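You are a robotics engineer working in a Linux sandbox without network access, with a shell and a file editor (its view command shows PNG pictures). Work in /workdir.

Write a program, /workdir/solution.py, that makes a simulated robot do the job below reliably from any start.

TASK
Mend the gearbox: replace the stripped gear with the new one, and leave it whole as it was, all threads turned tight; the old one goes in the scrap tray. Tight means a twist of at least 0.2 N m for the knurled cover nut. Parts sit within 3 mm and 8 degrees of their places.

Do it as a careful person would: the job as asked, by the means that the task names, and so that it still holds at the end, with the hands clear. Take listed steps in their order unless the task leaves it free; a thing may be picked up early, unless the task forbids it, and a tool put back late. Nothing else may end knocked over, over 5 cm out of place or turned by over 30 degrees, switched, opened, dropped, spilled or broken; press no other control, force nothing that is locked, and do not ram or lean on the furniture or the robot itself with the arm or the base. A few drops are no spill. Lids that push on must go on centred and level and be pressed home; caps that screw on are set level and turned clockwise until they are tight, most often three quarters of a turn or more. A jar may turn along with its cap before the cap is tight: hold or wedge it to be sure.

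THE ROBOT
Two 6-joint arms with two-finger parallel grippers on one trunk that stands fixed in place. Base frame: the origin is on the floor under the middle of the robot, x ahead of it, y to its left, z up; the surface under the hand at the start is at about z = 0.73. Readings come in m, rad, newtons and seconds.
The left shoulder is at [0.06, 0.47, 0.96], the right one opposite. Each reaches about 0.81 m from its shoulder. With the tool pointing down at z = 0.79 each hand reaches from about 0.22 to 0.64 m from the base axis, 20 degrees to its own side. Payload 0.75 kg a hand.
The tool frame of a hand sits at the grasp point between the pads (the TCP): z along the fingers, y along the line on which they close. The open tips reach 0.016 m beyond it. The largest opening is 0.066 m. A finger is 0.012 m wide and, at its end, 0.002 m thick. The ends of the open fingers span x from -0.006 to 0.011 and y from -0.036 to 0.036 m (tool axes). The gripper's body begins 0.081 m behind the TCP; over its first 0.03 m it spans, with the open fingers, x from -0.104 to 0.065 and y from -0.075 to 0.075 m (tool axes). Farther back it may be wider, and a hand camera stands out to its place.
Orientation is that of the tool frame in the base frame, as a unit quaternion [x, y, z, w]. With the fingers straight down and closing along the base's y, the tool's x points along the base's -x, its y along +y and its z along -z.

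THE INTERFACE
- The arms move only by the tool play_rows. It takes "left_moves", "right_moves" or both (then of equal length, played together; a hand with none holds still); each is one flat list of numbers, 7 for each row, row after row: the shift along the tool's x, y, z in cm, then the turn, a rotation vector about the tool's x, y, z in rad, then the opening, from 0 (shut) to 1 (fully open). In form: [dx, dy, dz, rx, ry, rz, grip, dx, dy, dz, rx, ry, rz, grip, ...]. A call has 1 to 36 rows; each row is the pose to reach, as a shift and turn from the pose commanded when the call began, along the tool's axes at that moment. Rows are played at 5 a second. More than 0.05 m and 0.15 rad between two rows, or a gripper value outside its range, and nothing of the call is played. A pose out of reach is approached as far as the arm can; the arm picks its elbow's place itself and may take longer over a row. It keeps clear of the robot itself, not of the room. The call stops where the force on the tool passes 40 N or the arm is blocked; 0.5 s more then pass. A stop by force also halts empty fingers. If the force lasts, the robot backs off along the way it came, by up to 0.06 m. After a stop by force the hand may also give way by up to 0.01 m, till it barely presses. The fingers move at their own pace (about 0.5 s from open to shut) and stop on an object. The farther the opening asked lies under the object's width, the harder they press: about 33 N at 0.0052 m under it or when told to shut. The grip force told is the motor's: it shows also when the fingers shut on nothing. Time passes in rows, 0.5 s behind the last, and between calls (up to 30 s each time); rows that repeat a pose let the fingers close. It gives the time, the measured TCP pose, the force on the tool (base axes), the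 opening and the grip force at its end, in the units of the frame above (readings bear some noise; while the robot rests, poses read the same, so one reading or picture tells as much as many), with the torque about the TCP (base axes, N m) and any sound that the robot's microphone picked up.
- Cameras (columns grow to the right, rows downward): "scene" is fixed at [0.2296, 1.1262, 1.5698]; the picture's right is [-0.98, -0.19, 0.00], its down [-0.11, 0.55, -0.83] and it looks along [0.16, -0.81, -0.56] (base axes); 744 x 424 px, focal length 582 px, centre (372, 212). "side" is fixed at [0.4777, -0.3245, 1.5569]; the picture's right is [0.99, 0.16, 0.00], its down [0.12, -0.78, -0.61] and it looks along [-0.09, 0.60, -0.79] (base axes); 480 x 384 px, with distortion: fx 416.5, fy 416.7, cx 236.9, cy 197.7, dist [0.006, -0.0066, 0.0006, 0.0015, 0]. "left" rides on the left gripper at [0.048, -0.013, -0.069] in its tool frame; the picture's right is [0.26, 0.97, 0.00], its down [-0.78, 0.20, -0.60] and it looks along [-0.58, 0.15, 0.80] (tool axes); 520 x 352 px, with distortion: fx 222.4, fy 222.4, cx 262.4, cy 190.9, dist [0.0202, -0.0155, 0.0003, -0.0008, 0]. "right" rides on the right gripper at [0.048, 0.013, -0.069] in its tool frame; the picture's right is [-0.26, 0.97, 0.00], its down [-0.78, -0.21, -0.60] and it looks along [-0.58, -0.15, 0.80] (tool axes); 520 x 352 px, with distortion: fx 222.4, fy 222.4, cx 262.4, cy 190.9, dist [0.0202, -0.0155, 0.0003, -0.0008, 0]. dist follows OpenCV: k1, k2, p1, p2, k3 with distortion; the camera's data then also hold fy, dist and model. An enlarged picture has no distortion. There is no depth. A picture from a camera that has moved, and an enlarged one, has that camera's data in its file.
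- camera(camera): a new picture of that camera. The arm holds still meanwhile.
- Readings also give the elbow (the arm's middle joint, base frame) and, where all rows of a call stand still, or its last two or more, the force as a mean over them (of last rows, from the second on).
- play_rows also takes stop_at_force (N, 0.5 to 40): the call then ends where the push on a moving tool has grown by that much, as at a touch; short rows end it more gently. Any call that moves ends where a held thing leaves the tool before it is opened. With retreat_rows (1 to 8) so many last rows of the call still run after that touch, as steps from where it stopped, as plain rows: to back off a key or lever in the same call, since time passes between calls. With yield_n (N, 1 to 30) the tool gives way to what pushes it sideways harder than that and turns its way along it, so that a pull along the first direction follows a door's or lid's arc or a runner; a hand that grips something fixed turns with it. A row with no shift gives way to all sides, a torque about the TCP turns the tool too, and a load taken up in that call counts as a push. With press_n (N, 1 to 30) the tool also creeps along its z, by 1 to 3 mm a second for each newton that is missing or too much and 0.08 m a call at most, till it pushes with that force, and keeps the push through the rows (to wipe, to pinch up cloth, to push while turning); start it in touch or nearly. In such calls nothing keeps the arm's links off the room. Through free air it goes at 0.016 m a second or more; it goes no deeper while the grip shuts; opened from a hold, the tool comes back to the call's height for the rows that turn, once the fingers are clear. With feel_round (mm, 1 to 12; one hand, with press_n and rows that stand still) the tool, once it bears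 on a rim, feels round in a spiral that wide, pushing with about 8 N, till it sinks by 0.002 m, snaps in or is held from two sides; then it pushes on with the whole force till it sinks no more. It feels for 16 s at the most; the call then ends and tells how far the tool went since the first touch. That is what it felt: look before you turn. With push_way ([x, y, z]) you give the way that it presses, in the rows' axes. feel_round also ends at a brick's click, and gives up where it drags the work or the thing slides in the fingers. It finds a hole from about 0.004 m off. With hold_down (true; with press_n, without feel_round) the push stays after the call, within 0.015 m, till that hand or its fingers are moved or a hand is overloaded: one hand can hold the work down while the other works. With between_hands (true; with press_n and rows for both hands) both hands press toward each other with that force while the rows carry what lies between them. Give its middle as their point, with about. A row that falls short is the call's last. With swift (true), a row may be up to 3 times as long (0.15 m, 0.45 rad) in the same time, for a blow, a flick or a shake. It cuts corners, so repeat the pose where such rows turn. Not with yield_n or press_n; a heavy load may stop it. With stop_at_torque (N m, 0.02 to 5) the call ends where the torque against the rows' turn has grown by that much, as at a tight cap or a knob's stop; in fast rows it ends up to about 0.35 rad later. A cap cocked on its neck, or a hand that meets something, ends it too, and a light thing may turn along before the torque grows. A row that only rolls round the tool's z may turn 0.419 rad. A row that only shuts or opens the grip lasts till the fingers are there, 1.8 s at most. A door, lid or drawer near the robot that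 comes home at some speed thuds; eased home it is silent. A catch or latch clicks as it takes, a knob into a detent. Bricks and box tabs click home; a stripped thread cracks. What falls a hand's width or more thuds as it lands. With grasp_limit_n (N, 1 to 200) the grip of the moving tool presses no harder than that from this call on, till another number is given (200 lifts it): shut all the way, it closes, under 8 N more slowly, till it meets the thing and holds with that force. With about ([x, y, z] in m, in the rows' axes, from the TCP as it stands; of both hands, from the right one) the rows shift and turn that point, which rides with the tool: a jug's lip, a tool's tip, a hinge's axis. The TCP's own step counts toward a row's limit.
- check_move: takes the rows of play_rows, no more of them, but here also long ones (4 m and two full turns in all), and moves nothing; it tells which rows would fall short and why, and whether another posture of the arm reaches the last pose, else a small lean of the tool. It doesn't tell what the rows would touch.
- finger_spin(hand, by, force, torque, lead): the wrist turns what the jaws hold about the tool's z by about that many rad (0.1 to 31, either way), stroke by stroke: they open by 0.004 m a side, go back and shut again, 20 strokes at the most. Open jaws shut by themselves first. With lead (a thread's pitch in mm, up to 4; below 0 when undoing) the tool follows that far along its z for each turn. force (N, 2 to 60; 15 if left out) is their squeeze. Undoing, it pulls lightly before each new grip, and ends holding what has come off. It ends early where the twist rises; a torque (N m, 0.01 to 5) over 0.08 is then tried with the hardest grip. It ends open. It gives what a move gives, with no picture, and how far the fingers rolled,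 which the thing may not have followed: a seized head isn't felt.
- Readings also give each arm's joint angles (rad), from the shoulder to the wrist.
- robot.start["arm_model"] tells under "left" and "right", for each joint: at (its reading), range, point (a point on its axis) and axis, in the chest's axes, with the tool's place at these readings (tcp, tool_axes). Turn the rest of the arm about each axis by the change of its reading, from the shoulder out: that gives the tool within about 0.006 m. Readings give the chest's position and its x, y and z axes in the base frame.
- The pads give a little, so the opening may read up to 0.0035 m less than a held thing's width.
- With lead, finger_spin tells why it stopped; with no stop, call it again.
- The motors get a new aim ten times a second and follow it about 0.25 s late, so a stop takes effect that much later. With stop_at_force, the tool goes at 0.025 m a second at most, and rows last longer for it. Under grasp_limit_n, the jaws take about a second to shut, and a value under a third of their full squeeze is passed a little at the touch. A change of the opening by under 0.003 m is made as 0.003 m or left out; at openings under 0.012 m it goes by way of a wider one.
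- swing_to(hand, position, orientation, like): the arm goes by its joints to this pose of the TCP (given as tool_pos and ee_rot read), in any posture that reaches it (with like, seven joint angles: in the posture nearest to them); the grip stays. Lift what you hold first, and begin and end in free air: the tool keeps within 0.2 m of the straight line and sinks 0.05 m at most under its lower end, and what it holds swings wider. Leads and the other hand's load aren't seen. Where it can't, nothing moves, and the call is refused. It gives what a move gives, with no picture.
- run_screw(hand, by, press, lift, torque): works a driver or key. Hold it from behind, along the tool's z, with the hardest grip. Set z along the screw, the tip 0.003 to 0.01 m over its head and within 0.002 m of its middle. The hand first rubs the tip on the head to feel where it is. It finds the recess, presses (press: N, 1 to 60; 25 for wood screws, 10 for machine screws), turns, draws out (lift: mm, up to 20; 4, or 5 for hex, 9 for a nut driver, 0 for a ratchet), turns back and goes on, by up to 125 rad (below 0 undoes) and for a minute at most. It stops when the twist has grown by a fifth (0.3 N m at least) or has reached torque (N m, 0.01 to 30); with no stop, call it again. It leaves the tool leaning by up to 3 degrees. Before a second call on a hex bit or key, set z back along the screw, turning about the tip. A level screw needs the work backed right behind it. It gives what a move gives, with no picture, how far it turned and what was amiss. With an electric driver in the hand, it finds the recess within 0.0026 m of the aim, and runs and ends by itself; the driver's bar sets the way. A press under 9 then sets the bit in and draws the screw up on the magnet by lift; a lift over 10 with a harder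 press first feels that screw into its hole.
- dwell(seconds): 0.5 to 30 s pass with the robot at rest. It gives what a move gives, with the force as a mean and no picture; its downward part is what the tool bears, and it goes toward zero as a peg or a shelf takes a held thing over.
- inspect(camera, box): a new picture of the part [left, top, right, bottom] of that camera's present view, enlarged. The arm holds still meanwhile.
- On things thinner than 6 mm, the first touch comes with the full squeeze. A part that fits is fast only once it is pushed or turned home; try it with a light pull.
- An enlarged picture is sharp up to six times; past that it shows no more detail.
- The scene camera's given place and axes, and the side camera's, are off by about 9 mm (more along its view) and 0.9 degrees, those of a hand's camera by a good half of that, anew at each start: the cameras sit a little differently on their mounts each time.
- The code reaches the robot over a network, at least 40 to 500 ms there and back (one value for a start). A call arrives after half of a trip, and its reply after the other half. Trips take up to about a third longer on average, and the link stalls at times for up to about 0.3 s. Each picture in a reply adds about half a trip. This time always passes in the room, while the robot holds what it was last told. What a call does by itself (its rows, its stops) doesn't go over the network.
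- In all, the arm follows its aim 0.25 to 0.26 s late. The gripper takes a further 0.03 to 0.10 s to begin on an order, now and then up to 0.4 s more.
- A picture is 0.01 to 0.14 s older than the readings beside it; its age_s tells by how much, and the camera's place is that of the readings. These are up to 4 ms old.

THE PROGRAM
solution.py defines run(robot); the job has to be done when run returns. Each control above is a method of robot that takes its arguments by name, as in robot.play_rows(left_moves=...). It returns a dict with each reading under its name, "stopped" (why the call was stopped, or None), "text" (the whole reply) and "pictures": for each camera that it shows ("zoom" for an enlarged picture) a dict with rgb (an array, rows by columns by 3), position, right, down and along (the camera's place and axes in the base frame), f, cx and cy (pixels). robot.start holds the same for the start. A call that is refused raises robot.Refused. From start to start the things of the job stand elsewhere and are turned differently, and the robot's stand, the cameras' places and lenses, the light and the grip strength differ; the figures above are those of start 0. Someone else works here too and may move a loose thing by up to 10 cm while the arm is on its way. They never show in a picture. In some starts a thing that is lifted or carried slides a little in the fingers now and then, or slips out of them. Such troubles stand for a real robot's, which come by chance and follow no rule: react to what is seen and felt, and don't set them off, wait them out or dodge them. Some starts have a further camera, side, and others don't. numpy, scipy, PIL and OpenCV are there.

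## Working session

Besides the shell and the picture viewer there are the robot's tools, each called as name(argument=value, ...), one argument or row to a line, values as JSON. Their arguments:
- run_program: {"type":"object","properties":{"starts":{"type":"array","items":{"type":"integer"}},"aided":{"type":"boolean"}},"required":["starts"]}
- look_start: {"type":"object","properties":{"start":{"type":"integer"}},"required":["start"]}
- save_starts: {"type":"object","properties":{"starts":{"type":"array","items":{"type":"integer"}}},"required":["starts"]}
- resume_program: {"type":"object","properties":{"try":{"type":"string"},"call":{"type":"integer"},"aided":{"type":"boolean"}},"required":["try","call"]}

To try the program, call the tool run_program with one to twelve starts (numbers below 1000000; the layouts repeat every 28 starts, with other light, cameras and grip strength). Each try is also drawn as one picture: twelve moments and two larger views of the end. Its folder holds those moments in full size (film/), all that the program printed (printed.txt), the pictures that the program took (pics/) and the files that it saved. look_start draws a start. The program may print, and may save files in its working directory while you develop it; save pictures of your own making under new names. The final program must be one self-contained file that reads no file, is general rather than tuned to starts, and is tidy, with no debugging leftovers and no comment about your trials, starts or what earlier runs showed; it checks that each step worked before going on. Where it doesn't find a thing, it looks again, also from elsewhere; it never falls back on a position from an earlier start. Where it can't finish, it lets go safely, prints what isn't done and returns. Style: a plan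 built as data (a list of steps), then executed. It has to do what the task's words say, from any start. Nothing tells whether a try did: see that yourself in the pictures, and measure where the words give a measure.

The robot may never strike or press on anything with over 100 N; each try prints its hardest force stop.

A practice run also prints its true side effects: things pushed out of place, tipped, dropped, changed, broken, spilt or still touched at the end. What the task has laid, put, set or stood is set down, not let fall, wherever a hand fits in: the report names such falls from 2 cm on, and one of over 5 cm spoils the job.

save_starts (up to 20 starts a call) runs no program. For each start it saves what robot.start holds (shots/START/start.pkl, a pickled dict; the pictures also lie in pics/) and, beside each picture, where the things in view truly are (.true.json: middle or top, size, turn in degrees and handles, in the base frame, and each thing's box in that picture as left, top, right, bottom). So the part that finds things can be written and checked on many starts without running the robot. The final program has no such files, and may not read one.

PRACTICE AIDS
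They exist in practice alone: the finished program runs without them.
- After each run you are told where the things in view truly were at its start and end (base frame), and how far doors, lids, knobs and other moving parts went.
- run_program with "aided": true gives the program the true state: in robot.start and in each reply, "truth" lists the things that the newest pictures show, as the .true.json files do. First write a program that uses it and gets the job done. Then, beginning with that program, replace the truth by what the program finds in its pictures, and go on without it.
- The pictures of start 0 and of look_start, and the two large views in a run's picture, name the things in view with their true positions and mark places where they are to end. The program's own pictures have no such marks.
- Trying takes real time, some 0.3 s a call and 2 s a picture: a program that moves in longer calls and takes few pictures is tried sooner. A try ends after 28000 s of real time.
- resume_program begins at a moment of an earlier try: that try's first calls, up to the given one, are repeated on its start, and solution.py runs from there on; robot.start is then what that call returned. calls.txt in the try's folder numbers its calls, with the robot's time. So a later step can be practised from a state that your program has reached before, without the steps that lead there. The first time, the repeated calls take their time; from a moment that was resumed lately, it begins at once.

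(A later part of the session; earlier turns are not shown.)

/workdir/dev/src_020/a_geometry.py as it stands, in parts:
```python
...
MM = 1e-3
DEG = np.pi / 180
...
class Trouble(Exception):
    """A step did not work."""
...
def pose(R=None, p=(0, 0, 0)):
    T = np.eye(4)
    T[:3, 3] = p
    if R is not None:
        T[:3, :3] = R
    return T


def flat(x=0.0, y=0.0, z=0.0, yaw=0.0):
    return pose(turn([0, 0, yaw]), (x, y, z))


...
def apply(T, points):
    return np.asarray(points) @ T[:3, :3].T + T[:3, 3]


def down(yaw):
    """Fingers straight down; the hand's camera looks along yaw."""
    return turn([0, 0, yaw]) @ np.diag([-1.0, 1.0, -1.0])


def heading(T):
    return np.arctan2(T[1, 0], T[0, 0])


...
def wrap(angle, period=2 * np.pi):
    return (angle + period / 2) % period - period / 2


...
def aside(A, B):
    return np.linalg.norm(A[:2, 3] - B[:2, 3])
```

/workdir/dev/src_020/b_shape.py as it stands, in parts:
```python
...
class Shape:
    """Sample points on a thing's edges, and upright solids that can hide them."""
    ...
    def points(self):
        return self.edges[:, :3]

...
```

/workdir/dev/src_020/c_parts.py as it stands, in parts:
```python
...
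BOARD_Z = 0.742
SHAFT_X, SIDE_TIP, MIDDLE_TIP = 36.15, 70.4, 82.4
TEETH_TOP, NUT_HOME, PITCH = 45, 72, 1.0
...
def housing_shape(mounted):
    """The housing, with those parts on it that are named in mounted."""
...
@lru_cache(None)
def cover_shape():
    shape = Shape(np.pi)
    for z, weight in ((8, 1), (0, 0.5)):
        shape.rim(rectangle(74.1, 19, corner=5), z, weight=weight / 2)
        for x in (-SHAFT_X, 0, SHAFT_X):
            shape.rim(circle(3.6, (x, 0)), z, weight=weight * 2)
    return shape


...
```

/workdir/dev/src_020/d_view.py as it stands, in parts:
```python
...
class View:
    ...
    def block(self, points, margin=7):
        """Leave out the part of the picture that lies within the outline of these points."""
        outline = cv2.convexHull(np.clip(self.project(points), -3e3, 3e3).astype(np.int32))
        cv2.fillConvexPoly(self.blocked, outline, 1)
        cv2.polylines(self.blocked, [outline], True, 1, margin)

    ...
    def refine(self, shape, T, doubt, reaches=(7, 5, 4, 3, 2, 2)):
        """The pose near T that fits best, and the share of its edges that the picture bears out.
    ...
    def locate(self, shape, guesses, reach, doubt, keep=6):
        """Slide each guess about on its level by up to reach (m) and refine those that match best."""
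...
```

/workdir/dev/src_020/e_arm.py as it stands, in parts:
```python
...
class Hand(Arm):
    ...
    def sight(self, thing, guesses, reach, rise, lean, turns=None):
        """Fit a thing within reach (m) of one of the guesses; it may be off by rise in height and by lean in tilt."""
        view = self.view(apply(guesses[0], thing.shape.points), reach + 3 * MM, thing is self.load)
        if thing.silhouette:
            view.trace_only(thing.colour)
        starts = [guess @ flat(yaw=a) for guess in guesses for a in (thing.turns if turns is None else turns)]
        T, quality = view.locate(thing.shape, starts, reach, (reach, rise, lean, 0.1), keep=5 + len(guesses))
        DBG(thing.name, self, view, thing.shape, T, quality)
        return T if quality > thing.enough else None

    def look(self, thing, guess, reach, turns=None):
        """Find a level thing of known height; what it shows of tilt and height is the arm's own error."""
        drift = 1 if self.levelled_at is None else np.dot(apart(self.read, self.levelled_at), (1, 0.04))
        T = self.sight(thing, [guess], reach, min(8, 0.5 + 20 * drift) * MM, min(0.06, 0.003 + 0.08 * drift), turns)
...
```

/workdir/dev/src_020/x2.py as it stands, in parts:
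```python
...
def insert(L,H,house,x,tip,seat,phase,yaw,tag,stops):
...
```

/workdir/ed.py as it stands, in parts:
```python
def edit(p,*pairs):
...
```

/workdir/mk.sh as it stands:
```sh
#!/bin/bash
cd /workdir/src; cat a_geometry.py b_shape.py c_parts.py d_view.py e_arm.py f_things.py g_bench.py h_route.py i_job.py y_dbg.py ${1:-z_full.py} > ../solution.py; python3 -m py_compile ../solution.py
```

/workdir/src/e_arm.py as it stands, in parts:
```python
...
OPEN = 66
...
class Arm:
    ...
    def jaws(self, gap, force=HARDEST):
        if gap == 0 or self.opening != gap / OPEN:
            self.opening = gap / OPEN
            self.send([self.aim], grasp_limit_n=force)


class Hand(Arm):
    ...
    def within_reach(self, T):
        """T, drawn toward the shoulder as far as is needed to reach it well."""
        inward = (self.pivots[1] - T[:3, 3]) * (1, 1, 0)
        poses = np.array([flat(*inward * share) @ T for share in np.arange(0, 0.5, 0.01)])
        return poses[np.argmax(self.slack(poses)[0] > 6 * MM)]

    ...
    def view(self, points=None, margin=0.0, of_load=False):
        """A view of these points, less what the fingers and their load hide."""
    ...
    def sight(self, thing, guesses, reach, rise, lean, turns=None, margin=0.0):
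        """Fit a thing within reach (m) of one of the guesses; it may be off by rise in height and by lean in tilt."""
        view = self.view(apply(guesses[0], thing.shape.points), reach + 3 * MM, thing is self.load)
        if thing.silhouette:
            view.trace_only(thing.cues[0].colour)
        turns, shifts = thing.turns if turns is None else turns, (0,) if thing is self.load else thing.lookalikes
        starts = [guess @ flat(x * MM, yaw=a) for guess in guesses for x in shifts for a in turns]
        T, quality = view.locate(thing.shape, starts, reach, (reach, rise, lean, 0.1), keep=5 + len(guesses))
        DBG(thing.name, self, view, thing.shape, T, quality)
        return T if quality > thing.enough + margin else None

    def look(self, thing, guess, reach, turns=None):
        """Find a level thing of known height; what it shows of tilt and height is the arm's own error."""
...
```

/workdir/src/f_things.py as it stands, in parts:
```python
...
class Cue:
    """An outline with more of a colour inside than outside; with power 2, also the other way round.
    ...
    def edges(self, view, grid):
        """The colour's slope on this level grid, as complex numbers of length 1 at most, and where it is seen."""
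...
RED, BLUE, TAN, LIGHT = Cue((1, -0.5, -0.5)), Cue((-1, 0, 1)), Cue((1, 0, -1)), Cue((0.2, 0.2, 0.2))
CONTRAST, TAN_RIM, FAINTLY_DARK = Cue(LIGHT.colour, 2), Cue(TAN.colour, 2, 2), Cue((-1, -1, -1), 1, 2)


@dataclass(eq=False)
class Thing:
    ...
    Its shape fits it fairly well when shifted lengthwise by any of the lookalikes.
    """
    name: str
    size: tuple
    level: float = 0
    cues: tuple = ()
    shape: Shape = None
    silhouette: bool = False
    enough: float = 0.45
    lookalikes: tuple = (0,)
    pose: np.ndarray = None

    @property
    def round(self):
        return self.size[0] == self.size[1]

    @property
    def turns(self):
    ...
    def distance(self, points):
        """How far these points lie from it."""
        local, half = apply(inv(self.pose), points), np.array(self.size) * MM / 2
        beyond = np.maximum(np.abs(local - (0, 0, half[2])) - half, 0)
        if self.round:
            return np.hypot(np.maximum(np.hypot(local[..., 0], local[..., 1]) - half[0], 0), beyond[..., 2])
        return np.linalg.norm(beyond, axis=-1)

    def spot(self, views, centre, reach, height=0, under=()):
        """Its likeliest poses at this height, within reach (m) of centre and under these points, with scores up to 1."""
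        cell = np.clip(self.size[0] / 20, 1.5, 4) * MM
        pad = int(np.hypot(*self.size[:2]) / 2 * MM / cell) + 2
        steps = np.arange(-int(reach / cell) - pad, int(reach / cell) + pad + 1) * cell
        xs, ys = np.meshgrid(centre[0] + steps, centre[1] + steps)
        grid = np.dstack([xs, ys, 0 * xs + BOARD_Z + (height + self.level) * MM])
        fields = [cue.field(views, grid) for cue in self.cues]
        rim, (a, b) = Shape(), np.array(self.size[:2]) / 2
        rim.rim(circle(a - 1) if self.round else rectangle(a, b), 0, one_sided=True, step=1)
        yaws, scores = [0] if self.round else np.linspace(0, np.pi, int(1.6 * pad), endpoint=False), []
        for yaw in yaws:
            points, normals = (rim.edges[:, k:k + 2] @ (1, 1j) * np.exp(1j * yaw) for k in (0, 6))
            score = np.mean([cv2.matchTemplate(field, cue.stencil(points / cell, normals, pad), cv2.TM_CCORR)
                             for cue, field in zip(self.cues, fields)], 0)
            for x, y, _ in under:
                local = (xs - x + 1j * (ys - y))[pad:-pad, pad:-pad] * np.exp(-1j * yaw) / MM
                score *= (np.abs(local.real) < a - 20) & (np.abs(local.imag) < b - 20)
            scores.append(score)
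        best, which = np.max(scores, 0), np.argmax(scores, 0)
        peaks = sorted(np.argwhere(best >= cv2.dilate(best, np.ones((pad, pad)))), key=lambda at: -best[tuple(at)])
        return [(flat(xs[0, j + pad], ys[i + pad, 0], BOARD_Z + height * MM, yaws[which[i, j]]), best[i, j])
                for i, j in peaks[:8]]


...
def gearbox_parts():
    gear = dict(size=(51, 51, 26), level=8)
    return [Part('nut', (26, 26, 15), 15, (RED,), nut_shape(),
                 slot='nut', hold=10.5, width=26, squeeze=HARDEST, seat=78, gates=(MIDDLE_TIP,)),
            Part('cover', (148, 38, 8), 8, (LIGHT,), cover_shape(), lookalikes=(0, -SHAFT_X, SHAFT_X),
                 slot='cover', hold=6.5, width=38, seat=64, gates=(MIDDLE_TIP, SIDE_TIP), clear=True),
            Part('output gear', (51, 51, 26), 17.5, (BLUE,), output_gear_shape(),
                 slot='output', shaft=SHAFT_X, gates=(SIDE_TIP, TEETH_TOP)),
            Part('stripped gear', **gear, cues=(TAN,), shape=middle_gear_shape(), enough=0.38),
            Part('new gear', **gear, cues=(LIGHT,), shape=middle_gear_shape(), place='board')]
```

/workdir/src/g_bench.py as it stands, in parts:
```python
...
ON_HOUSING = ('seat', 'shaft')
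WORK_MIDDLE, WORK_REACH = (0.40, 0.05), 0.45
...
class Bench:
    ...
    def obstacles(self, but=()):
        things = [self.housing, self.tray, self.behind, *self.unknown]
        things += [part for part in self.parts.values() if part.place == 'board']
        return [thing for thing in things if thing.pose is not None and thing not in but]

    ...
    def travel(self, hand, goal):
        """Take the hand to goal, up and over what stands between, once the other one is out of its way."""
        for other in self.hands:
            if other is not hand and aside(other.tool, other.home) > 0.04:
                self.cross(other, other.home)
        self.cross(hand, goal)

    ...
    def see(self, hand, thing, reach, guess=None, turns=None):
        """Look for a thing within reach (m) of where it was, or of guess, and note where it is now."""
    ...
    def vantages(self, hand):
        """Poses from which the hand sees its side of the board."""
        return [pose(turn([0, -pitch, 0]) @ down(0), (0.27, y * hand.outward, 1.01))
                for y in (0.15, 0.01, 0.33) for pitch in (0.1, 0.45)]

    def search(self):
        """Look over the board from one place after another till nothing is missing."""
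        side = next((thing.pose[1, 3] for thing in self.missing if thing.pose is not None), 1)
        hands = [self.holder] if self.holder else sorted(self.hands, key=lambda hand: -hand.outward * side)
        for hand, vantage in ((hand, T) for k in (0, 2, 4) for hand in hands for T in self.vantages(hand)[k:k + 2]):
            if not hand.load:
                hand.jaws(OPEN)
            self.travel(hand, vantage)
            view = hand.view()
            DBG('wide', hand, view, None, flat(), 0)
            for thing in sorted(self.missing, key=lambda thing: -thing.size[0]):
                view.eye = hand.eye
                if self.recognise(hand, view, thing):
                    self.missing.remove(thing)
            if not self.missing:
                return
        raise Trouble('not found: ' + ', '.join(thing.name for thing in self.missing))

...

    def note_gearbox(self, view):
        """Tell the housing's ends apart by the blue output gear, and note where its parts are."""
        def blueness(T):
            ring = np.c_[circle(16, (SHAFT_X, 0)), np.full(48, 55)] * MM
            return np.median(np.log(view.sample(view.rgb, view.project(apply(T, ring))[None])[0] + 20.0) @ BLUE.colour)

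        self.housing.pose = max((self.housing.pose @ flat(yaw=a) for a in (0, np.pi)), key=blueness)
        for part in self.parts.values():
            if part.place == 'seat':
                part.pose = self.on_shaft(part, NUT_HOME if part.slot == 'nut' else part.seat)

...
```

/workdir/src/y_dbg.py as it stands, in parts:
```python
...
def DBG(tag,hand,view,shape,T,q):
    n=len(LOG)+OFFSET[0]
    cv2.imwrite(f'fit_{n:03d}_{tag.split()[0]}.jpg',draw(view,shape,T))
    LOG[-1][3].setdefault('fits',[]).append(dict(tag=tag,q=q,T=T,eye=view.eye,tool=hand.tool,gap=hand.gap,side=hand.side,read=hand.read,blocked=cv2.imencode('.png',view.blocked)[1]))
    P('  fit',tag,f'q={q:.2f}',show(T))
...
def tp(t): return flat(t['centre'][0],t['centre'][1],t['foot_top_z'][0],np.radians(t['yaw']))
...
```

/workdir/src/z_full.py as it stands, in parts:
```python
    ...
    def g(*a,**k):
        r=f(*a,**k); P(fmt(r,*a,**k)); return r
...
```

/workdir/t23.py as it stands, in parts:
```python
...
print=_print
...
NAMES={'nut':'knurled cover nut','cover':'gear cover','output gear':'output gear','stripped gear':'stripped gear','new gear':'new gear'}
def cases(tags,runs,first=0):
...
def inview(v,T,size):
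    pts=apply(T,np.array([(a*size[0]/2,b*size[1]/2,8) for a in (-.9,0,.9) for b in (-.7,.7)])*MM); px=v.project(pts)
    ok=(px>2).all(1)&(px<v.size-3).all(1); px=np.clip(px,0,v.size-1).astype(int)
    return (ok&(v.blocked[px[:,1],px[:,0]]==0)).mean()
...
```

```bash
cd /workdir && cat src/i_job.py src/y_dbg.py src/z_full.py
```

```text
# ---------------------------------------------------------------- the work

STROKE = 5.1
TIGHT_NM = 0.30


class Job(Planner):
    """The steps of the job. Each one checks its own result, and can be begun again after trouble."""

    def get_ready(self, side):
        hand = next(hand for hand in self.hands if hand.side == side)
        hand.jaws(OPEN)
        try:
            hand.calibrate()
        except Trouble:
            hand.go(hand.home @ flat(yaw=hand.q[5] / 2 + 0.5))
            raise

    def survey(self):
        self.missing |= {thing for thing in (self.housing, self.tray, self.parts['new gear']) if thing.pose is None}
        if self.missing:
            self.search()
        self.find_board()
        for thing in (self.parts['new gear'], self.tray):
            self.look_closer(thing)

    def bring(self, name, place):
        part = self.parts[name]
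        for _ in range(4):
            if part.place == place:
                return
            if part.place != 'hand':
                self.pick(part, *self.best_grasp(part, place))
            hand = self.holder
            stop, T = self.best_stop(hand, place)
            if stop == 'seat':
                self.mount(hand, T)
            else:
                self.set_down(hand, stop, T)
        if part.place != place:
            raise Trouble(f'the {name} does not get to its place')

    # ------------------------------------------------ taking and putting

    def pick(self, part, hand, grasp):
        mounted = part.place in ON_HOUSING
        R = (part.pose @ grasp)[:3, :3]

        def grasp_now():
            T = part.pose @ grasp
            return part.pose @ flat(yaw=heading(pose(R @ T[:3, :3].T))) @ grasp if part.round else T

        hand.jaws(OPEN)
        self.travel(hand, raised(grasp_now(), 48))
        self.expect(hand, self.housing if mounted else part)
        self.travel(hand, raised(grasp_now(), 48))
        hand.jaws(part.width + 11)
        hand.go(raised(grasp_now(), 13), 0.02)
        self.expect(hand, part, 4 * MM)
        T = grasp_now()
        hand.settle(raised(T, 7))
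        hand.settle(T, free=False)
        if hand.tool[2, 3] > T[2, 3] + 3 * MM:
            raise Trouble(f'something keeps the fingers from the {part.name}')
        self.close_on(hand, part, part.squeeze)
        self.lift(hand, part, part.gates[0] + 6 - self.height(part.pose) if mounted else 20)

    def close_on(self, hand, part, force):
        hand.jaws(0, force)
        if not part.width - 4 < hand.gap < part.width + 2:
            raise Trouble(f'the fingers did not get the {part.name}')

    def lift(self, hand, part, rise):
        """Lift what the fingers have closed on, by rise (mm)."""
        start = part.pose
        hand.load, part.place, part.grip = part, 'hand', inv(hand.tool) @ part.pose
        for height in np.linspace(0, rise, int(np.ceil(rise / 15)) + 1)[1:]:
            if hand.carry(raised(start, height), 0.006, free=False) < -12:
                self.let_go(hand, None)
                raise Trouble(f'the {part.name} does not come off')
        hand.check_load()

    def let_go(self, hand, place):
        part = hand.load
        hand.go(hand.tool, free=False)
        hand.load, part.place = None, place
        hand.jaws(part.width + 11)
        hand.go(raised(hand.tool, 40), 0.012, free=False)
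        hand.jaws(OPEN)

    def set_down(self, hand, place, T):
        part = hand.load
        if place == 'tray':
            self.travel(hand, hand.within_reach(raised(T, 70) @ inv(part.grip) @ flat(-0.02, 0.03 * hand.outward)))
            self.expect(hand, self.tray)
            T = flat(*self.goal(part, place)[:3, 3], heading(T))
        self.travel(hand, raised(T, 36 if place == 'tray' else 20) @ inv(part.grip))
        hand.check_load()
        for height in (10, 3, -1, -4, -7, -10):
            if hand.carry(raised(T, height), 0.005, free=height > 5) > (9 if height > 5 else 4) or hand.push > 3:
                break
        if not -7.5 * MM < part.pose[2, 3] - T[2, 3] < 12 * MM:
            if place == 'board':
                self.unknown.append(Thing('something', (70, 70, 30), pose=T))
            raise Trouble(f'the {part.name} finds no rest at the height of the {place}')
        self.let_go(hand, place)
        part.pose = flat(*part.pose[:2, 3], T[2, 3], heading(part.pose))
        self.expect(hand, part, 8 * MM)

    def mesh(self, hand, part):
        """The turn on its shaft at which a gear's teeth fall between those of its neighbour."""
        neighbour, offset = (self.pinion, 0) if part.slot == 'middle' else (self.parts['new gear'], 7.5 * DEG)
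        guess = self.housing.pose @ flat((part.shaft - SHAFT_X) * MM, 0, 37 * MM)
        T = hand.sight(neighbour, [guess], 1.5 * MM, 0.7 * MM, 0.01)
        neighbour.pose = T if T is not None else guess if neighbour.pose is None else neighbour.pose
        return 7.5 * DEG - (heading(inv(self.housing.pose) @ neighbour.pose) + offset) / 2

    def mount(self, hand, T):
        """Put the load on its shaft, turned about as in T, and lower it to its seat."""
        part, tip = hand.load, hand.load.gates[0]
        yaw = heading(inv(self.housing.pose) @ T)
        over = self.on_shaft(part, MIDDLE_TIP + 18, yaw) @ inv(part.grip)
        self.travel(hand, hand.within_reach(over @ flat(x=0.025 if part.clear else -0.025)))
        self.expect(hand, self.housing)
        if TEETH_TOP in part.gates:
            yaw += wrap(self.mesh(hand, part) - yaw, 15 * DEG)
        for _ in range(4):
            hand.carry(self.on_shaft(part, max(tip + 12, MIDDLE_TIP + 7), yaw))
            hand.check_load()
            self.expect(hand, self.housing, 2 * MM)
            hand.settle(self.on_shaft(part, tip + 4, yaw) @ inv(part.grip))
            for nudge in (0, 4, -4, 7.5, 2, -2, 6, -6):
                home = self.lower(hand, self.on_shaft(part, 0, yaw + nudge * DEG))
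                if home or abs(self.height(part.pose) - TEETH_TOP) > 4:
                    break
                hand.carry(raised(part.pose, 5), free=False)
            if home:
                self.let_go(hand, 'seat')
                if not self.find_on_shaft(hand, part) or part.place != 'seat':
                    raise Trouble(f'the {part.name} is not on its seat')
                return
            hand.carry(levelled(raised(part.pose, tip + 6 - self.height(part.pose))), 0.006, free=False)
        raise Trouble(f'the {part.name} does not go down its shaft')

    def lower(self, hand, foot):
        """Lower the load along the upright through foot; tells whether it got to its seat."""
        part = hand.load
        for gate in (gate for gate in part.gates if gate < self.height(part.pose) + 2):
            while self.height(part.pose) > gate + 8:
                caught = hand.carry(raised(foot, max(gate + 3, self.height(part.pose) - 10)), 0.005, free=False) > 5
                if caught and not self.get_below(hand, foot, self.height(part.pose) - 1.8, (1.5, 2.5)):
                    return False
            if not self.get_below(hand, foot, gate - 1.8, (0, 0) if gate == TEETH_TOP else (0, 2.5, 3.5)):
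                return False
        return self.get_below(hand, foot, part.seat + 1.5, (0, 0, 1.5))

    def get_below(self, hand, foot, height, circles):
        """Press the load down lightly till it is below this height (mm), circling by each radius (mm) in turn."""
        part = hand.load
        for k, radius in enumerate(circles):
            T = raised(foot, height - 2 - k)
            if radius:
                hand.circle(flat(*0.6 * (T - part.pose)[:2, 3]) @ T @ inv(part.grip), radius * MM)
            else:
                hand.carry(T, 0.005, free=False)
            if self.height(part.pose) < height:
                return True
        return False

    # ------------------------------------------------ the nut

    def go_to_nut(self):
        """Bring a hand over the nut, and find where its roll axis truly runs."""
        nut = self.parts['nut']
        hand = self.over_housing(nut)
        self.expect(hand, self.housing)
        hand.go(pose(down(heading(hand.tool) + np.pi), self.on_shaft(nut, 125)[:3, 3]))
        start, sightings = hand.q[5], []
        for roll in (2, -2, 0):
            hand.roll_to(roll)
            if self.see(hand, self.housing, 5 * MM):
                sightings.append((hand.read, inv(hand.tool) @ self.housing.pose))
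        if len(sightings) == 3:
            hand.true_up(sightings)
        hand.roll_to(start)
        if not self.find_on_shaft(hand, nut):
            raise Trouble('the nut is not on its shaft')
        hand.jaws(nut.width + 11)
        hand.go(self.nut_grasp(hand, 0, 12), 0.01)
        return hand

    def nut_grasp(self, hand, along, above=0):
        """The tool's pose that has the nut this far (mm) along the pads."""
        point = raised(self.parts['nut'].pose, 22 + above)[:3, 3]
        return pose(down(heading(hand.tool) + np.pi), point) @ flat(x=-along * MM)

    def wind_back(self, hand, roll):
        """Open the fingers, turn the last joint to roll, and tell how high (mm) the nut stands."""
        nut = self.parts['nut']
        hand.jaws(nut.width + 11)
        hand.roll_to(roll)
        T = hand.sight(nut, [levelled(nut.pose)], 4 * MM, 1 * MM, 0.005)
        if T is None:
            raise Trouble('the nut is not where it was')
        nut.pose = levelled(T)
        return self.height(T)

    def grip_nut(self, hand, force, along=1.0):
        """Close the fingers on the nut, which centres it between them; gives the tool's pose then."""
        nut = self.parts['nut']
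        hand.settle(self.nut_grasp(hand, along))
        self.close_on(hand, nut, force)
        nut.pose = flat(*-(inv(hand.tool) @ nut.pose)[1, 3] * hand.tool[:3, 1]) @ nut.pose
        return hand.tool

    def turn_nut(self, hand, angle, force, pace=0.142, **options):
        start = self.grip_nut(hand, force)
        hand.twist(self.parts['nut'].pose, start, angle, pace, **options)

    def is_off(self, hand):
        """Whether the nut in the fingers stands clear of the thread."""
        nut = self.parts['nut']
        self.expect(hand, self.housing, 4 * MM)
        T = hand.sight(nut, [raised(nut.pose, rise) for rise in (-1, 1, 3, 5)], 4 * MM, 1.5 * MM, 0.05)
        if T is None or self.height(T) < nut.seat + 1.5:
            return False
        nut.pose = T
        return True

    def take_nut(self, hand):
        nut = self.parts['nut']
        self.close_on(hand, nut, nut.squeeze)
        self.lift(hand, nut, 12)

    def unscrew(self):
        """Undo the nut, and lift it off without letting go of it once it is loose."""
        nut = self.parts['nut']
        if nut.place not in ON_HOUSING:
            return
        hand = self.go_to_nut()
        for stroke in range(16):
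            height = self.wind_back(hand, -STROKE / 2)
            self.turn_nut(hand, -STROKE, 8 if stroke else HARDEST)
            if height > nut.seat - 1.8:
                start = hand.tool
                hand.go(raised(start, 5), 0.004, free=False)
                if self.is_off(hand):
                    return self.take_nut(hand)
                hand.go(start, 0.004, free=False)
        raise Trouble('the nut does not come off')

    def tighten(self):
        nut = self.parts['nut']
        self.bring('nut', 'seat')
        hand = self.go_to_nut()
        for _ in range(12):
            height = self.wind_back(hand, STROKE / 2)
            if height > NUT_HOME + 2:
                loose = height > nut.seat - 0.8
                self.turn_nut(hand, STROKE, 8, bear=4.5 if loose else 2.5)
                if loose and self.is_off(hand):
                    self.take_nut(hand)
                    raise Trouble('the nut did not take the thread')
                continue
            self.turn_nut(hand, STROKE, HARDEST, 0.071, stop_at_torque=0.15)
            if self.pull_tight(hand):
                hand.jaws(nut.width + 11)
                hand.go(raised(hand.tool, 10), 0.012)
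                if self.find_on_shaft(self.over_housing(nut), nut) and self.height(nut.pose) < NUT_HOME + 1.5:
                    return
                raise Trouble('the nut is tight before it is down')
        raise Trouble('the nut does not get tight')

    def pull_tight(self, hand):
        """Turn the nut on in small steps; tells whether its twist, less the wrist's friction, got high enough."""
        nut, step = self.parts['nut'], 0.045

        def twists(start, count):
            for k in range(count):
                reply = hand.twist(nut.pose, nut.pose @ flat(yaw=-k * step) @ inv(nut.pose) @ start, step, step)
                yield reply[hand.side + '_ft_torque'][2]

        for along in (3.5, 5):
            self.wind_back(hand, 0.6)
            friction, felt, held = np.mean(list(twists(hand.tool, 4))), [], 0
            for twist in twists(self.grip_nut(hand, HARDEST, along), 18):
                felt.append(twist - friction)
                held = max(held, sum(felt[-3:]) / 3)
                if held > TIGHT_NM or (len(felt) > 5 and held < 0.08):
                    break
            P('felt', np.round(friction, 2), np.round(felt, 2))
            if not 0.08 < held < TIGHT_NM:
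                break
        return held > TIGHT_NM - 0.05

    # ------------------------------------------------ after trouble, and at the end

    def recover(self):
        """Free the fingers of what they do not hold, and find again what is missing."""
        for hand in self.hands:
            if hand.load and hand.gap < hand.load.width - 5:
                hand.load.place, hand.load = None, None
            if not hand.load and hand.opening == 0:
                hand.jaws(min(OPEN, max(hand.gap + 11, 25)))
                hand.go(raised(hand.tool, 30), 0.012, free=False)
        for part in self.parts.values():
            if part.pose is not None and (part.place is None or part in self.missing):
                self.missing.discard(part)
                part.place = None
                near = not self.holder and aside(part.pose, self.on_shaft(part, 0)) < 0.03
                if not (near and self.find_on_shaft(self.over_housing(part), part)):
                    self.missing.add(part)
        if self.missing:
            self.search()

    def withdraw(self):
        if self.holder:
            self.set_down(self.holder, *self.best_stop(self.holder, 'board'))
        for hand in sorted(self.hands, key=lambda hand: hand.tool[2, 3]):
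            self.cross(hand, hand.home)
            hand.jaws(OPEN)


PLAN = [
    ('check the left camera', Job.get_ready, 'left'),
    ('check the right camera', Job.get_ready, 'right'),
    ('find the things', Job.survey),
    ('unscrew the nut', Job.unscrew),
    ('lay the nut aside', Job.bring, 'nut', 'board'),
    ('lay the cover aside', Job.bring, 'cover', 'board'),
    ('lay the output gear aside', Job.bring, 'output gear', 'board'),
    ('put the stripped gear in the scrap tray', Job.bring, 'stripped gear', 'tray'),
    ('fit the new gear', Job.bring, 'new gear', 'seat'),
    ('fit the output gear', Job.bring, 'output gear', 'seat'),
    ('fit the cover', Job.bring, 'cover', 'seat'),
    ('fit the nut', Job.bring, 'nut', 'seat'),
    ('turn the nut tight', Job.tighten),
    ('take the hands clear', Job.withdraw),
]


def attempt(job, step, arguments, tries=5):
    """Do a step, making good what went wrong before each new try; gives the last trouble if all fail."""
    last = None
    for _ in range(tries):
        try:
            if last:
                job.recover()
            step(job, *arguments)
            return None
        except Trouble as trouble:
            last = trouble
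            print(f'Trouble: {trouble}')
    return last


def execute(job, first=0):
    for k, (what, step, *arguments) in enumerate(PLAN):
        if k < first: continue
        STEP(job, k, what)
        trouble = attempt(job, step, arguments)
        if trouble:
            print(f'Gave up ({trouble}). Not done: ' + '; '.join(later[0] for later in PLAN[k:-1]))
            job.missing.clear()
            attempt(job, Job.withdraw, (), tries=2)
            return
    print('The gearbox is mended.')


import pickle, time, os
np.set_printoptions(precision=4,suppress=True,linewidth=200)
LOG=[]; TXT=[]; SPY=[]
def P(*a):
    TXT.append(f'[{len(LOG)+OFFSET[0]}] '+' '.join(str(x) for x in a))
OFFSET=[0]
def draw(view,shape,T,sc=1.5):
    im=cv2.resize(view.rgb[:,:,::-1],None,fx=sc,fy=sc,interpolation=cv2.INTER_CUBIC)
    if shape is not None:
        for u in (view.shown(shape,T)[1]+.5)*sc-.5:
            cv2.circle(im,tuple(np.round(u*16).astype(int)),13,(0,255,0),-1,cv2.LINE_AA,4)
    return im
def DBG(tag,hand,view,shape,T,q):
    n=len(LOG)+OFFSET[0]
    cv2.imwrite(f'fit_{n:03d}_{tag.split()[0]}.jpg',draw(view,shape,T))
    LOG[-1][3].setdefault('fits',[]).append(dict(tag=tag,q=q,T=T,eye=view.eye,tool=hand.tool,gap=hand.gap,side=hand.side,read=hand.read,blocked=cv2.imencode('.png',view.blocked)[1]))
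    P('  fit',tag,f'q={q:.2f}',show(T))
class Spy:
    def __init__(s,robot): s.r=robot; s.start=robot.start; s.Refused=robot.Refused; s.truth={t['name']:t for t in robot.start.get('truth') or []}
    def __getattr__(s,name):
        if name.startswith('__'): raise AttributeError(name)
        def call(**kw):
            o=getattr(s.r,name)(**kw)
            for t in o.get('truth') or []: s.truth[t['name']]=t
            LOG.append((name,kw,o,{})); s.last=o
            extra={k:v for k,v in o.items() if not k.startswith(('left_','right_','chest','text','pictures','truth','left joints allow','right joints allow')) and k!='t' and v is not None and 'of its own' not in k}
            if extra: P('!!',extra)
            return o
        return call
def finish(robot):
    out=[]
    for name,kw,o,x in LOG:
        o=dict(o)
        if o.get('pictures'):
            o['pictures']={k:{**p,'rgb':cv2.imencode('.png',p['rgb'])[1]} for k,p in o['pictures'].items()}
        out.append((name,kw,o,x))
    pickle.dump(dict(start=robot.start,log=out,offset=OFFSET[0]),open('log.pkl','wb'))
    open('log.txt','w').write('\n'.join(TXT)+'\n')
class Pk(pickle.Pickler):
    def persistent_id(s,o):
        if isinstance(o,Spy): return 'robot'
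        if isinstance(o,type) and globals().get(o.__name__) is o and o.__module__==Trouble.__module__: return 'class:'+o.__name__
class Upk(pickle.Unpickler):
    def persistent_load(s,i): return SPY[0] if i=='robot' else globals()[i[6:]]
def snap(name,state):
    n=len(LOG)+OFFSET[0]
    with open(f'snap_{name}.pkl','wb') as f: Pk(f).dump((n,state))
    P('SNAP',name,n)
def unsnap(path):
    n,state=Upk(open(path,'rb')).load(); OFFSET[0]=n
    return state
def run(robot):
    spy=Spy(robot); SPY.append(spy)
    try: work(spy)
    except Exception:
        import traceback; P(traceback.format_exc()); print(traceback.format_exc()[-600:])
    finally: finish(robot)
def tp(t): return flat(t['centre'][0],t['centre'][1],t['foot_top_z'][0],np.radians(t['yaw']))
def show(T): return f'{np.round(T[:3,3]*1e3,1)} yaw {np.degrees(heading(T)):.1f} tilt {np.degrees(min(tilt(T),np.pi-tilt(T))):.1f}'
def TR(*names):
    for n,t in SPY[0].truth.items():
        if any(k in n for k in names): P('   truth',n,t.get('centre'),t.get('yaw'),t.get('tilt'),t.get('foot_top_z'))
_print=print
def print(*a): P('PRINT',*a); TR('gear','nut','scrap tray'); _print(f'[{len(LOG)+OFFSET[0]}]',*[str(x)[:110] for x in a])
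def STEP(job,k,what):
    P('==== step',k,what,'t',getattr(SPY[0],'last',{}).get('t') if LOG else 0); snap(str(k),(job,k)); TR('housing')
def trace(cls,name,fmt):
    f=getattr(cls,name)
    def g(*a,**k):
        r=f(*a,**k); P(fmt(r,*a,**k)); return r
    setattr(cls,name,g)
def lean(h): return f'lean {np.round(turn_vector(h.lean)/DEG,1)} rise {h.rise*1e3:.1f}'
def gripstr(G): return f'{np.round(G[:3,3]*1e3,1)} tiltxy {np.round(np.degrees(np.arcsin(G[:2,2])),1)}'
trace(Hand,'carry',lambda r,h,T,*a,**k:f' carry z {(T[2,3]-BOARD_Z)*1e3:.1f} err {np.round((h.load.pose-T)[:3,3]*1e3,1)} tilt {tilt(h.load.pose)/DEG:.1f} gap {h.gap:.1f}')
trace(Hand,'check_load',lambda r,h:f' grip {gripstr(h.load.grip)}')
trace(Hand,'look',lambda r,h,*a,**k:f'   {h.side} {lean(h)}')
trace(Hand,'true_up',lambda r,h,*a:f' flange {show(h.flange)}')
trace(Job,'close_on',lambda r,j,h,p,f:f' closed {h.gap:.1f} at {gripstr(inv(h.tool)@p.pose)}')
trace(Job,'best_grasp',lambda r,j,p,pl:f'GRASP {p.name} {r[0].side} {show(p.pose@r[1])}')
trace(Job,'best_stop',lambda r,j,h,pl:f'STOP {r[0]} {show(r[1])}')
trace(Hand,'twist',lambda r,h,c,s,a,*x,**k:f' twist {a} tz {r[h.side+"_ft_torque"][2]} roll {h.q[5]:.2f} gap {h.gap:.1f}')
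trace(Hand,'circle',lambda r,h,T,rad:f' CIRCLE {rad} z {(h.load.pose[2,3]-BOARD_Z)*1e3:.1f} err {np.round((h.tool-T)[:3,3]*1e3,1)}')
trace(Hand,'settle',lambda r,h,T,**k:f' settled {np.round((h.tool-T)[:3,3]*1e3,1)}')
trace(Job,'is_off',lambda r,j,h:f' off {r}')
def work(robot):
    if os.path.exists('/workdir/resume.txt') and robot.start['t']>0:
        job,k=unsnap(open('/workdir/resume.txt').read().strip()); execute(job,k)
    else: execute(Job(robot))
```

```bash
cd /workdir; cat t23.py; cat t24.py; cat sm.sh lg.sh
```

```text
import sys,os,re,glob
exec(open('/workdir/solution.py').read())
print=_print
np.set_printoptions(precision=2,suppress=True,linewidth=200)
NAMES={'nut':'knurled cover nut','cover':'gear cover','output gear':'output gear','stripped gear':'stripped gear','new gear':'new gear'}
def cases(tags,runs,first=0):
  for run in runs:
    d=pickle.load(open(run+'/log.pkl','rb')); tr={t['name']:t for t in d['start'].get('truth') or []}
    for i,(n,kw,o,x) in enumerate(d['log']):
        for t in o.get('truth') or []: tr[t['name']]=t
        for f in x.get('fits',[]):
            if f['tag'] in tags and i>=first:
                p=dict(list(o['pictures'].values())[0]); p['rgb']=cv2.imdecode(p['rgb'],1)
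                v=View(p,f['eye']); v.blocked=cv2.imdecode(f['blocked'],0)
                yield run[5:],i+1+d['offset'],v,dict(tr),f
def inview(v,T,size):
    pts=apply(T,np.array([(a*size[0]/2,b*size[1]/2,8) for a in (-.9,0,.9) for b in (-.7,.7)])*MM); px=v.project(pts)
    ok=(px>2).all(1)&(px<v.size-3).all(1); px=np.clip(px,0,v.size-1).astype(int)
    return (ok&(v.blocked[px[:,1],px[:,0]]==0)).mean()
if __name__=='__main__':
  cov=gearbox_parts()[1]
  opts={'L5':(LIGHT,),'L2':(Cue((1,1,1),1,2),),'C3':(Cue((1,1,1),2,3),),'B2':(Cue((-1,.5,.5),1,2),),'L2B2':(Cue((1,1,1),1,2),Cue((-1,.5,.5),1,2)),'mix':(Cue((-1,1,1),1,3),)}
  print(list(opts))
  for run,n,v,tr,f in cases(('wide',),sorted(glob.glob('runs/02[02]_start*')),100):
    t=tr['gear cover']; T=tp(t)
    if T[2,3]>.745 or inview(v,T,cov.size)<.9: continue
    out=[]
    for k,c in opts.items():
        cov.cues=c; G=cov.spot([v],WORK_MIDDLE,WORK_REACH)
        r=next((i for i,(g,s) in enumerate(G) if aside(g,T)<.035 and abs(wrap(heading(g)-heading(T),np.pi))<.2),None)
        out.append(f'{r}:{G[r][1]:.2f}/{G[0 if r else 1][1]:.2f}' if r is not None else f'-:    /{G[0][1]:.2f}')
    print(run[4:],n,*out,flush=True)
from t23 import *
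def cshape(we,wh):
    shape = Shape(np.pi)
    for z, weight in ((8, 1), (0, 0.5)):
        shape.rim(rectangle(74.1, 19, corner=5), z, weight=weight / 2)
        for x in (-SHAFT_X, 0, SHAFT_X):
            shape.rim(circle(3.6, (x, 0)), z, weight=weight * wh)
    shape.edges[np.abs(shape.edges[:,0])>.07,9]*=we
    return shape
S=[cshape(1,2),cshape(3,2),cshape(3,1.2)]
R=[]
for run,n,v,tr,f in cases(('cover',),sorted(glob.glob('runs/02[02]_start*'))):
    T=f['T']
    if f['q']<.5 and not (run=='022_start78' and n<357): continue
    if run=='022_start78' and n>=347:
        if n>356: continue
        T=T@flat(SHAFT_X*MM)
    row=[]
    for s in S:
        q=[v.refine(s,T@flat(x*MM),(.004,.002,.03,.1))[1] for x in (0,-SHAFT_X,SHAFT_X)]
        row+=[q[0],q[0]-max(q[1:])]
    R.append(row+[v.shown(S[0],T)[4].sum()/S[0].edges[:,9].sum()])
    if row[1]<.1 or row[0]<.58: print(run,n,np.array(R[-1]))
R=np.array(R); print(len(R)); print(np.percentile(R,[0,5,50],axis=0))
#!/bin/bash
# summary of a run
for d in /workdir/runs/$1_start*; do echo "== ${d##*_}: $(grep -c CIRCLE $d/log.txt) circles; $(grep 'felt' $d/log.txt | tail -1 | sed 's/  */ /g')"; grep "PRINT\|Error\|Trouble:" $d/log.txt | sed 's/PRINT //; s/Trouble: //' | cut -c1-${2:-90} | head -${3:-9}; done
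#!/bin/bash
# lg.sh run from to [exclude-regex]
awk -F'[][]' -v a=$2 -v b=$3 '$2>=a && $2<=b' /workdir/runs/$1/log.txt | grep -v "${4:-truth\|lean\|SNAP}" | sed 's/  */ /g' | cut -c1-120
```

```bash
cd /workdir && cp -r src dev/src_022 && cat ed.py && cat > /tmp/e1.py <<'EOF'
import sys; sys.path.insert(0,'/workdir')
from ed import edit
edit('c_parts.py',("""def cover_shape():
    shape = Shape(np.pi)
""","""def cover_shape():
    \"\"\"Its ends count most: they alone tell one of its holes from the next.\"\"\"
    shape = Shape(np.pi)
"""),("""z, weight=weight * 2)
    return shape
""","""z, weight=weight * 1.4)
    shape.edges[np.abs(shape.points[:, 0]) > 70 * MM, 9] *= 3
    return shape
"""))
edit('e_arm.py',("""        turns, shifts = thing.turns if turns is None else turns, (0,) if thing is self.load else thing.lookalikes
        starts = [guess @ flat(x * MM, yaw=a) for guess in guesses for x in shifts for a in turns]
        T, quality = view.locate(thing.shape, starts, reach, (reach, rise, lean, 0.1), keep=5 + len(guesses))
""","""        starts = [guess @ flat(yaw=a) for guess in guesses for a in (thing.turns if turns is None else turns)]
        doubt = (reach, rise, lean, 0.1)
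        T, quality = view.locate(thing.shape, starts, reach, doubt, keep=5 + len(guesses))
        for shift in thing.lookalikes if reach > 0.02 else ():
            other, merit = view.refine(thing.shape, T @ flat(shift * MM), doubt)
            if merit > quality + 0.04:
                T, quality = other, merit
"""))
edit('f_things.py',("lookalikes: tuple = (0,)","lookalikes: tuple = ()"),("lookalikes=(0, -SHAFT_X, SHAFT_X)","lookalikes=(-SHAFT_X, SHAFT_X)"))
EOF
python3 /tmp/e1.py && ./mk.sh && ./lg.sh 022_start73 330 420 | grep -v "carry\|settled" | head -50
```

```text
def edit(p,*pairs):
    p='/workdir/src/'+p; s=open(p).read()
    for a,b in pairs:
        if isinstance(a,tuple):
            i=s.index(a[0]); j=s.index(a[1],i) if a[1] else len(s); s=s[:i]+b+s[j:]
        else:
            assert s.count(a)==1,(p,a,s.count(a)); s=s.replace(a,b)
    open(p,'w').write(s)
[335] fit housing q=0.75 [450.1 97.3 742.2] yaw -120.6 tilt 0.0
[336] fit output gear q=0.78 [431.4 66.1 778.7] yaw -128.1 tilt 0.4
[336] ==== step 10 fit the cover t None
[336] GRASP cover left [315. 194.5 759.5] yaw -116.1 tilt 0.0
[340] fit cover q=0.83 [314.8 192.2 742.6] yaw 63.9 tilt 1.3
[344] fit cover q=0.78 [314.5 192.8 741.9] yaw 64.2 tilt 0.3
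[350] closed 37.1 at [ 2.6 0.1 16.9] tiltxy [0.1 0.1]
[353] fit cover q=0.78 [314.2 192.2 760. ] yaw 64.0 tilt 0.9
[353] grip [ 2.8 0. 17.4] tiltxy [ 0.5 -0.7]
[353] STOP seat [450. 97.3 806. ] yaw -120.6 tilt 0.0
[354] !! {'stopped': 'stopped in row 9 (left hand): the held thing left the tool; the commanded pose is now the measured
[354] PRINT Trouble: the left hand stopped: stopped in row 9 (left hand): the held thing left the tool; the commanded po
[359] fit wide q=0.00 [0. 0. 0.] yaw 0.0 tilt 0.0
[360] fit cover q=0.36 [435.9 104.5 745.6] yaw 59.1 tilt 0.7
[361] fit cover q=0.28 [472.7 85.5 740.6] yaw 68.1 tilt 0.4
[362] fit cover q=0.22 [ 383.5 -176.3 742.5] yaw 17.0 tilt 0.3
[363] fit cover q=0.32 [406.1 118.1 735.1] yaw 58.9 tilt 0.6
[365] fit wide q=0.00 [0. 0. 0.] yaw 0.0 tilt 0.0
[366] fit cover q=0.29 [448.6 127.9 737.7] yaw 58.7 tilt 0.8
[367] fit cover q=0.24 [ 411.4 -139.4 741.3] yaw 13.1 tilt 0.2
[368] fit cover q=0.20 [395.3 132.1 743. ] yaw 72.9 tilt 0.3
[371] fit wide q=0.00 [0. 0. 0.] yaw 0.0 tilt 0.0
[372] fit cover q=0.21 [ 268.5 -361.2 743.9] yaw 0.5 tilt 0.4
[373] fit cover q=0.46 [471.1 161.9 741.3] yaw 59.8 tilt 0.4
[373] GRASP cover left [473.8 163. 759.5] yaw -120.2 tilt 0.0
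[377] fit cover q=0.22 [447. 121.9 741.1] yaw 57.5 tilt 0.0
[377] PRINT Trouble: the cover is not where it was
[380] fit wide q=0.00 [0. 0. 0.] yaw 0.0 tilt 0.0
[381] fit cover q=0.33 [439.1 101.7 738.5] yaw 59.1 tilt 1.5
[382] fit cover q=0.27 [474.9 91.1 743.6] yaw 59.4 tilt 1.0
[383] fit cover q=0.20 [ 387.3 -169.1 742.7] yaw 17.9 tilt 0.1
[384] fit cover q=0.27 [399.3 120.3 738. ] yaw 67.5 tilt 0.2
[386] fit wide q=0.00 [0. 0. 0.] yaw 0.0 tilt 0.0
[387] fit cover q=0.30 [467.5 105.3 743.9] yaw 58.5 tilt 0.5
[388] fit cover q=0.26 [443.5 127. 740.1] yaw 19.2 tilt 0.5
[389] fit cover q=0.22 [ 411.3 -138.4 741.8] yaw 12.3 tilt 0.4
[390] fit cover q=0.26 [400. 129.1 740.1] yaw 59.1 tilt 0.6
[393] fit wide q=0.00 [0. 0. 0.] yaw 0.0 tilt 0.0
[394] fit cover q=0.21 [ 269.6 -362.6 742. ] yaw 0.1 tilt 0.0
[395] fit cover q=0.54 [467.8 154.9 742. ] yaw 59.9 tilt 0.0
[395] GRASP cover left [469.1 157. 759.5] yaw -120.1 tilt 0.0
[399] fit cover q=0.23 [444. 95.1 741.2] yaw 67.4 tilt 0.1
[399] PRINT Trouble: the cover is not where it was
[402] fit wide q=0.00 [0. 0. 0.] yaw 0.0 tilt 0.0
[403] fit cover q=0.34 [435.8 101.1 743. ] yaw 59.3 tilt 1.5
[404] fit cover q=0.26 [465.1 87.5 741.2] yaw 72.9 tilt 0.2
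[405] fit cover q=0.22 [ 392.1 -174.4 742. ] yaw 20.2 tilt 0.4
[406] fit cover q=0.33 [399.9 111.7 739.2] yaw 59.2 tilt 0.1
[408] fit wide q=0.00 [0. 0. 0.] yaw 0.0 tilt 0.0
[409] fit cover q=0.30 [465.5 106.7 739.8] yaw 69.1 tilt 0.5
```

```bash
cd /workdir && cat > /tmp/e2.py <<'EOF'
import sys; sys.path.insert(0,'/workdir')
from ed import edit
edit('f_things.py',("for i, j in peaks[:8]]","for i, j in peaks[:20]]"),
("""CONTRAST, TAN_RIM, FAINTLY_DARK = Cue(LIGHT.colour, 2), Cue(TAN.colour, 2, 2), Cue((-1, -1, -1), 1, 2)
""","""CONTRAST, TAN_RIM, FAINTLY_DARK = Cue(LIGHT.colour, 2), Cue(TAN.colour, 2, 2), Cue((-1, -1, -1), 1, 2)
GLASSY = Cue((1, 1, 1), 1, 2), Cue((-1, 0.5, 0.5), 1, 2)
"""),
("(148, 38, 8), 8, (LIGHT,), cover_shape(),","(148, 38, 8), 8, GLASSY, cover_shape(),"))
edit('g_bench.py',(("    def search(self):","    def note_gearbox"),'''    def stations(self):
        """The hands and poses to search from, beginning over the place where a missing thing was."""
        last = next((thing.pose[:2, 3] for thing in self.missing if thing.pose is not None), None)
        side = 1 if last is None else last[1]
        hands = [self.holder] if self.holder else sorted(self.hands, key=lambda hand: -hand.outward * side)
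        if last is not None:
            yield hands[0], hands[0].within_reach(pose(down(0), (max(last[0] - 0.09, 0.27), last[1], 0.99)))
        yield from ((hand, T) for k in (0, 2, 4) for hand in hands for T in self.vantages(hand)[k:k + 2])

    def search(self):
        """Look over the board from one place after another till nothing is missing."""
        for hand, vantage in self.stations():
            if not hand.load:
                hand.jaws(OPEN)
            self.travel(hand, vantage)
            view = hand.view()
            for thing in self.obstacles([self.behind, self.tray, *self.unknown, *self.missing]):
                view.block(apply(thing.pose, np.vstack([thing.shape.points, thing.shape.points * (1, 1, 0)])))
            DBG('wide', hand, view, None, flat(), 0)
            for thing in sorted(self.missing, key=lambda thing: -thing.size[0]):
                view.eye = hand.eye
                if self.recognise(hand, view, thing):
                    self.missing.remove(thing)
            if not self.missing:
                return
        raise Trouble('not found: ' + ', '.join(thing.name for thing in self.missing))

    def is_free(self, T):
        """Whether a missing thing can stand at T: near the board, and not within another one."""
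        foot = np.r_[T[:2, 3], BOARD_Z]
        near = self.board.pose is None or self.board.distance(foot) < 0.06
        return near and all(other.distance(foot) > 0 for other in self.obstacles(self.missing))

    def recognise(self, hand, view, thing):
        """Try the likeliest places of a thing in a wide view, each with a closer look."""
        guesses, turns, last = thing.spot([view], WORK_MIDDLE, WORK_REACH), None, thing.pose
        if last is not None:
            guesses.sort(key=lambda guess: 0.5 * aside(guess[0], last) - guess[1])
        if thing is self.housing:
            nut, turns = self.parts['nut'], np.arange(0, np.pi, 5 * DEG)
            if nut.place in ON_HOUSING:
                guesses = nut.spot([view], WORK_MIDDLE, WORK_REACH, NUT_HOME)[:3] + guesses[:2]
        guesses = [flat(*T[:2, 3], BOARD_Z, heading(T)) for T, score in guesses if score > thing.faint and self.is_free(T)]
        if not any(self.see(hand, thing, 0.025, guess, turns) and self.is_free(thing.pose) for guess in guesses[:4]):
            thing.pose = last
            return False
        if thing is self.housing and self.parts['cover'].pose is None:
            view.eye = hand.eye
            self.note_gearbox(view)
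        if isinstance(thing, Part):
            thing.place = 'board'
        return True

'''))
edit('f_things.py',("    enough: float = 0.45\n","    faint: float = 0.25\n    enough: float = 0.45\n"),
("GLASSY, cover_shape(),","GLASSY, cover_shape(), faint=0.12,"))
EOF
python3 /tmp/e2.py && ./mk.sh && cat > t25.py <<'EOF'
# offline: rank of the true place among the guesses, per part, in wide views (with masks of the others)
from t23 import *
parts=gearbox_parts(); H=housing_shape(('middle','output'))
res={p.name:[] for p in parts}
for run,n,v,tr,f in cases(('wide','board'),sorted(glob.glob('runs/02[02]_start*')),int(sys.argv[1])):
    base=v.blocked.copy()
    for p in parts:
        t=tr.get(NAMES[p.name])
        if t is None: continue
        T=tp(t)
        if T[2,3]>.745 or inview(v,T,p.size)<.9: continue
        v.blocked=base.copy()
        hs=[x for k,x in tr.items() if 'housing' in k][0]
        v.block(apply(tp(hs),np.vstack([H.points,H.points*(1,1,0)])))
        for o in parts:
            if o is not p and NAMES[o.name] in tr and tp(tr[NAMES[o.name]])[2,3]<.745:
                v.block(apply(tp(tr[NAMES[o.name]]),np.vstack([o.shape.points,o.shape.points*(1,1,0)])))
        vis=inview(v,T,p.size)
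        G=p.spot([v],WORK_MIDDLE,WORK_REACH)
        G.sort(key=lambda g:.5*max(aside(g[0],T),.1)-g[1])
        r=next((i for i,(g,s) in enumerate(G) if aside(g,T)<.04 and (p.round or abs(wrap(heading(g)-heading(T),np.pi))<.2)),None)
        res[p.name].append((run[4:],n,r,None if r is None else round(float(G[r][1]),2),round(vis,1)))
for k,v in res.items():
    print(k,len(v),'scores',np.percentile([x[3] for x in v if x[3]],[0,10,50]) if v else '',[x for x in v if x[2]!=0])
EOF
python3 t25.py 100
```

```text
nut 30 scores [0.54 0.83 0.93] [('start41', 480, 7, 0.54, np.float64(1.0)), ('start41', 557, 6, 0.57, np.float64(1.0))]
cover 5 scores [0.3  0.31 0.33] []
output gear 1 scores [0.96 0.96 0.96] []
stripped gear 0 scores  []
new gear 1 scores [0.73 0.73 0.73] []
```

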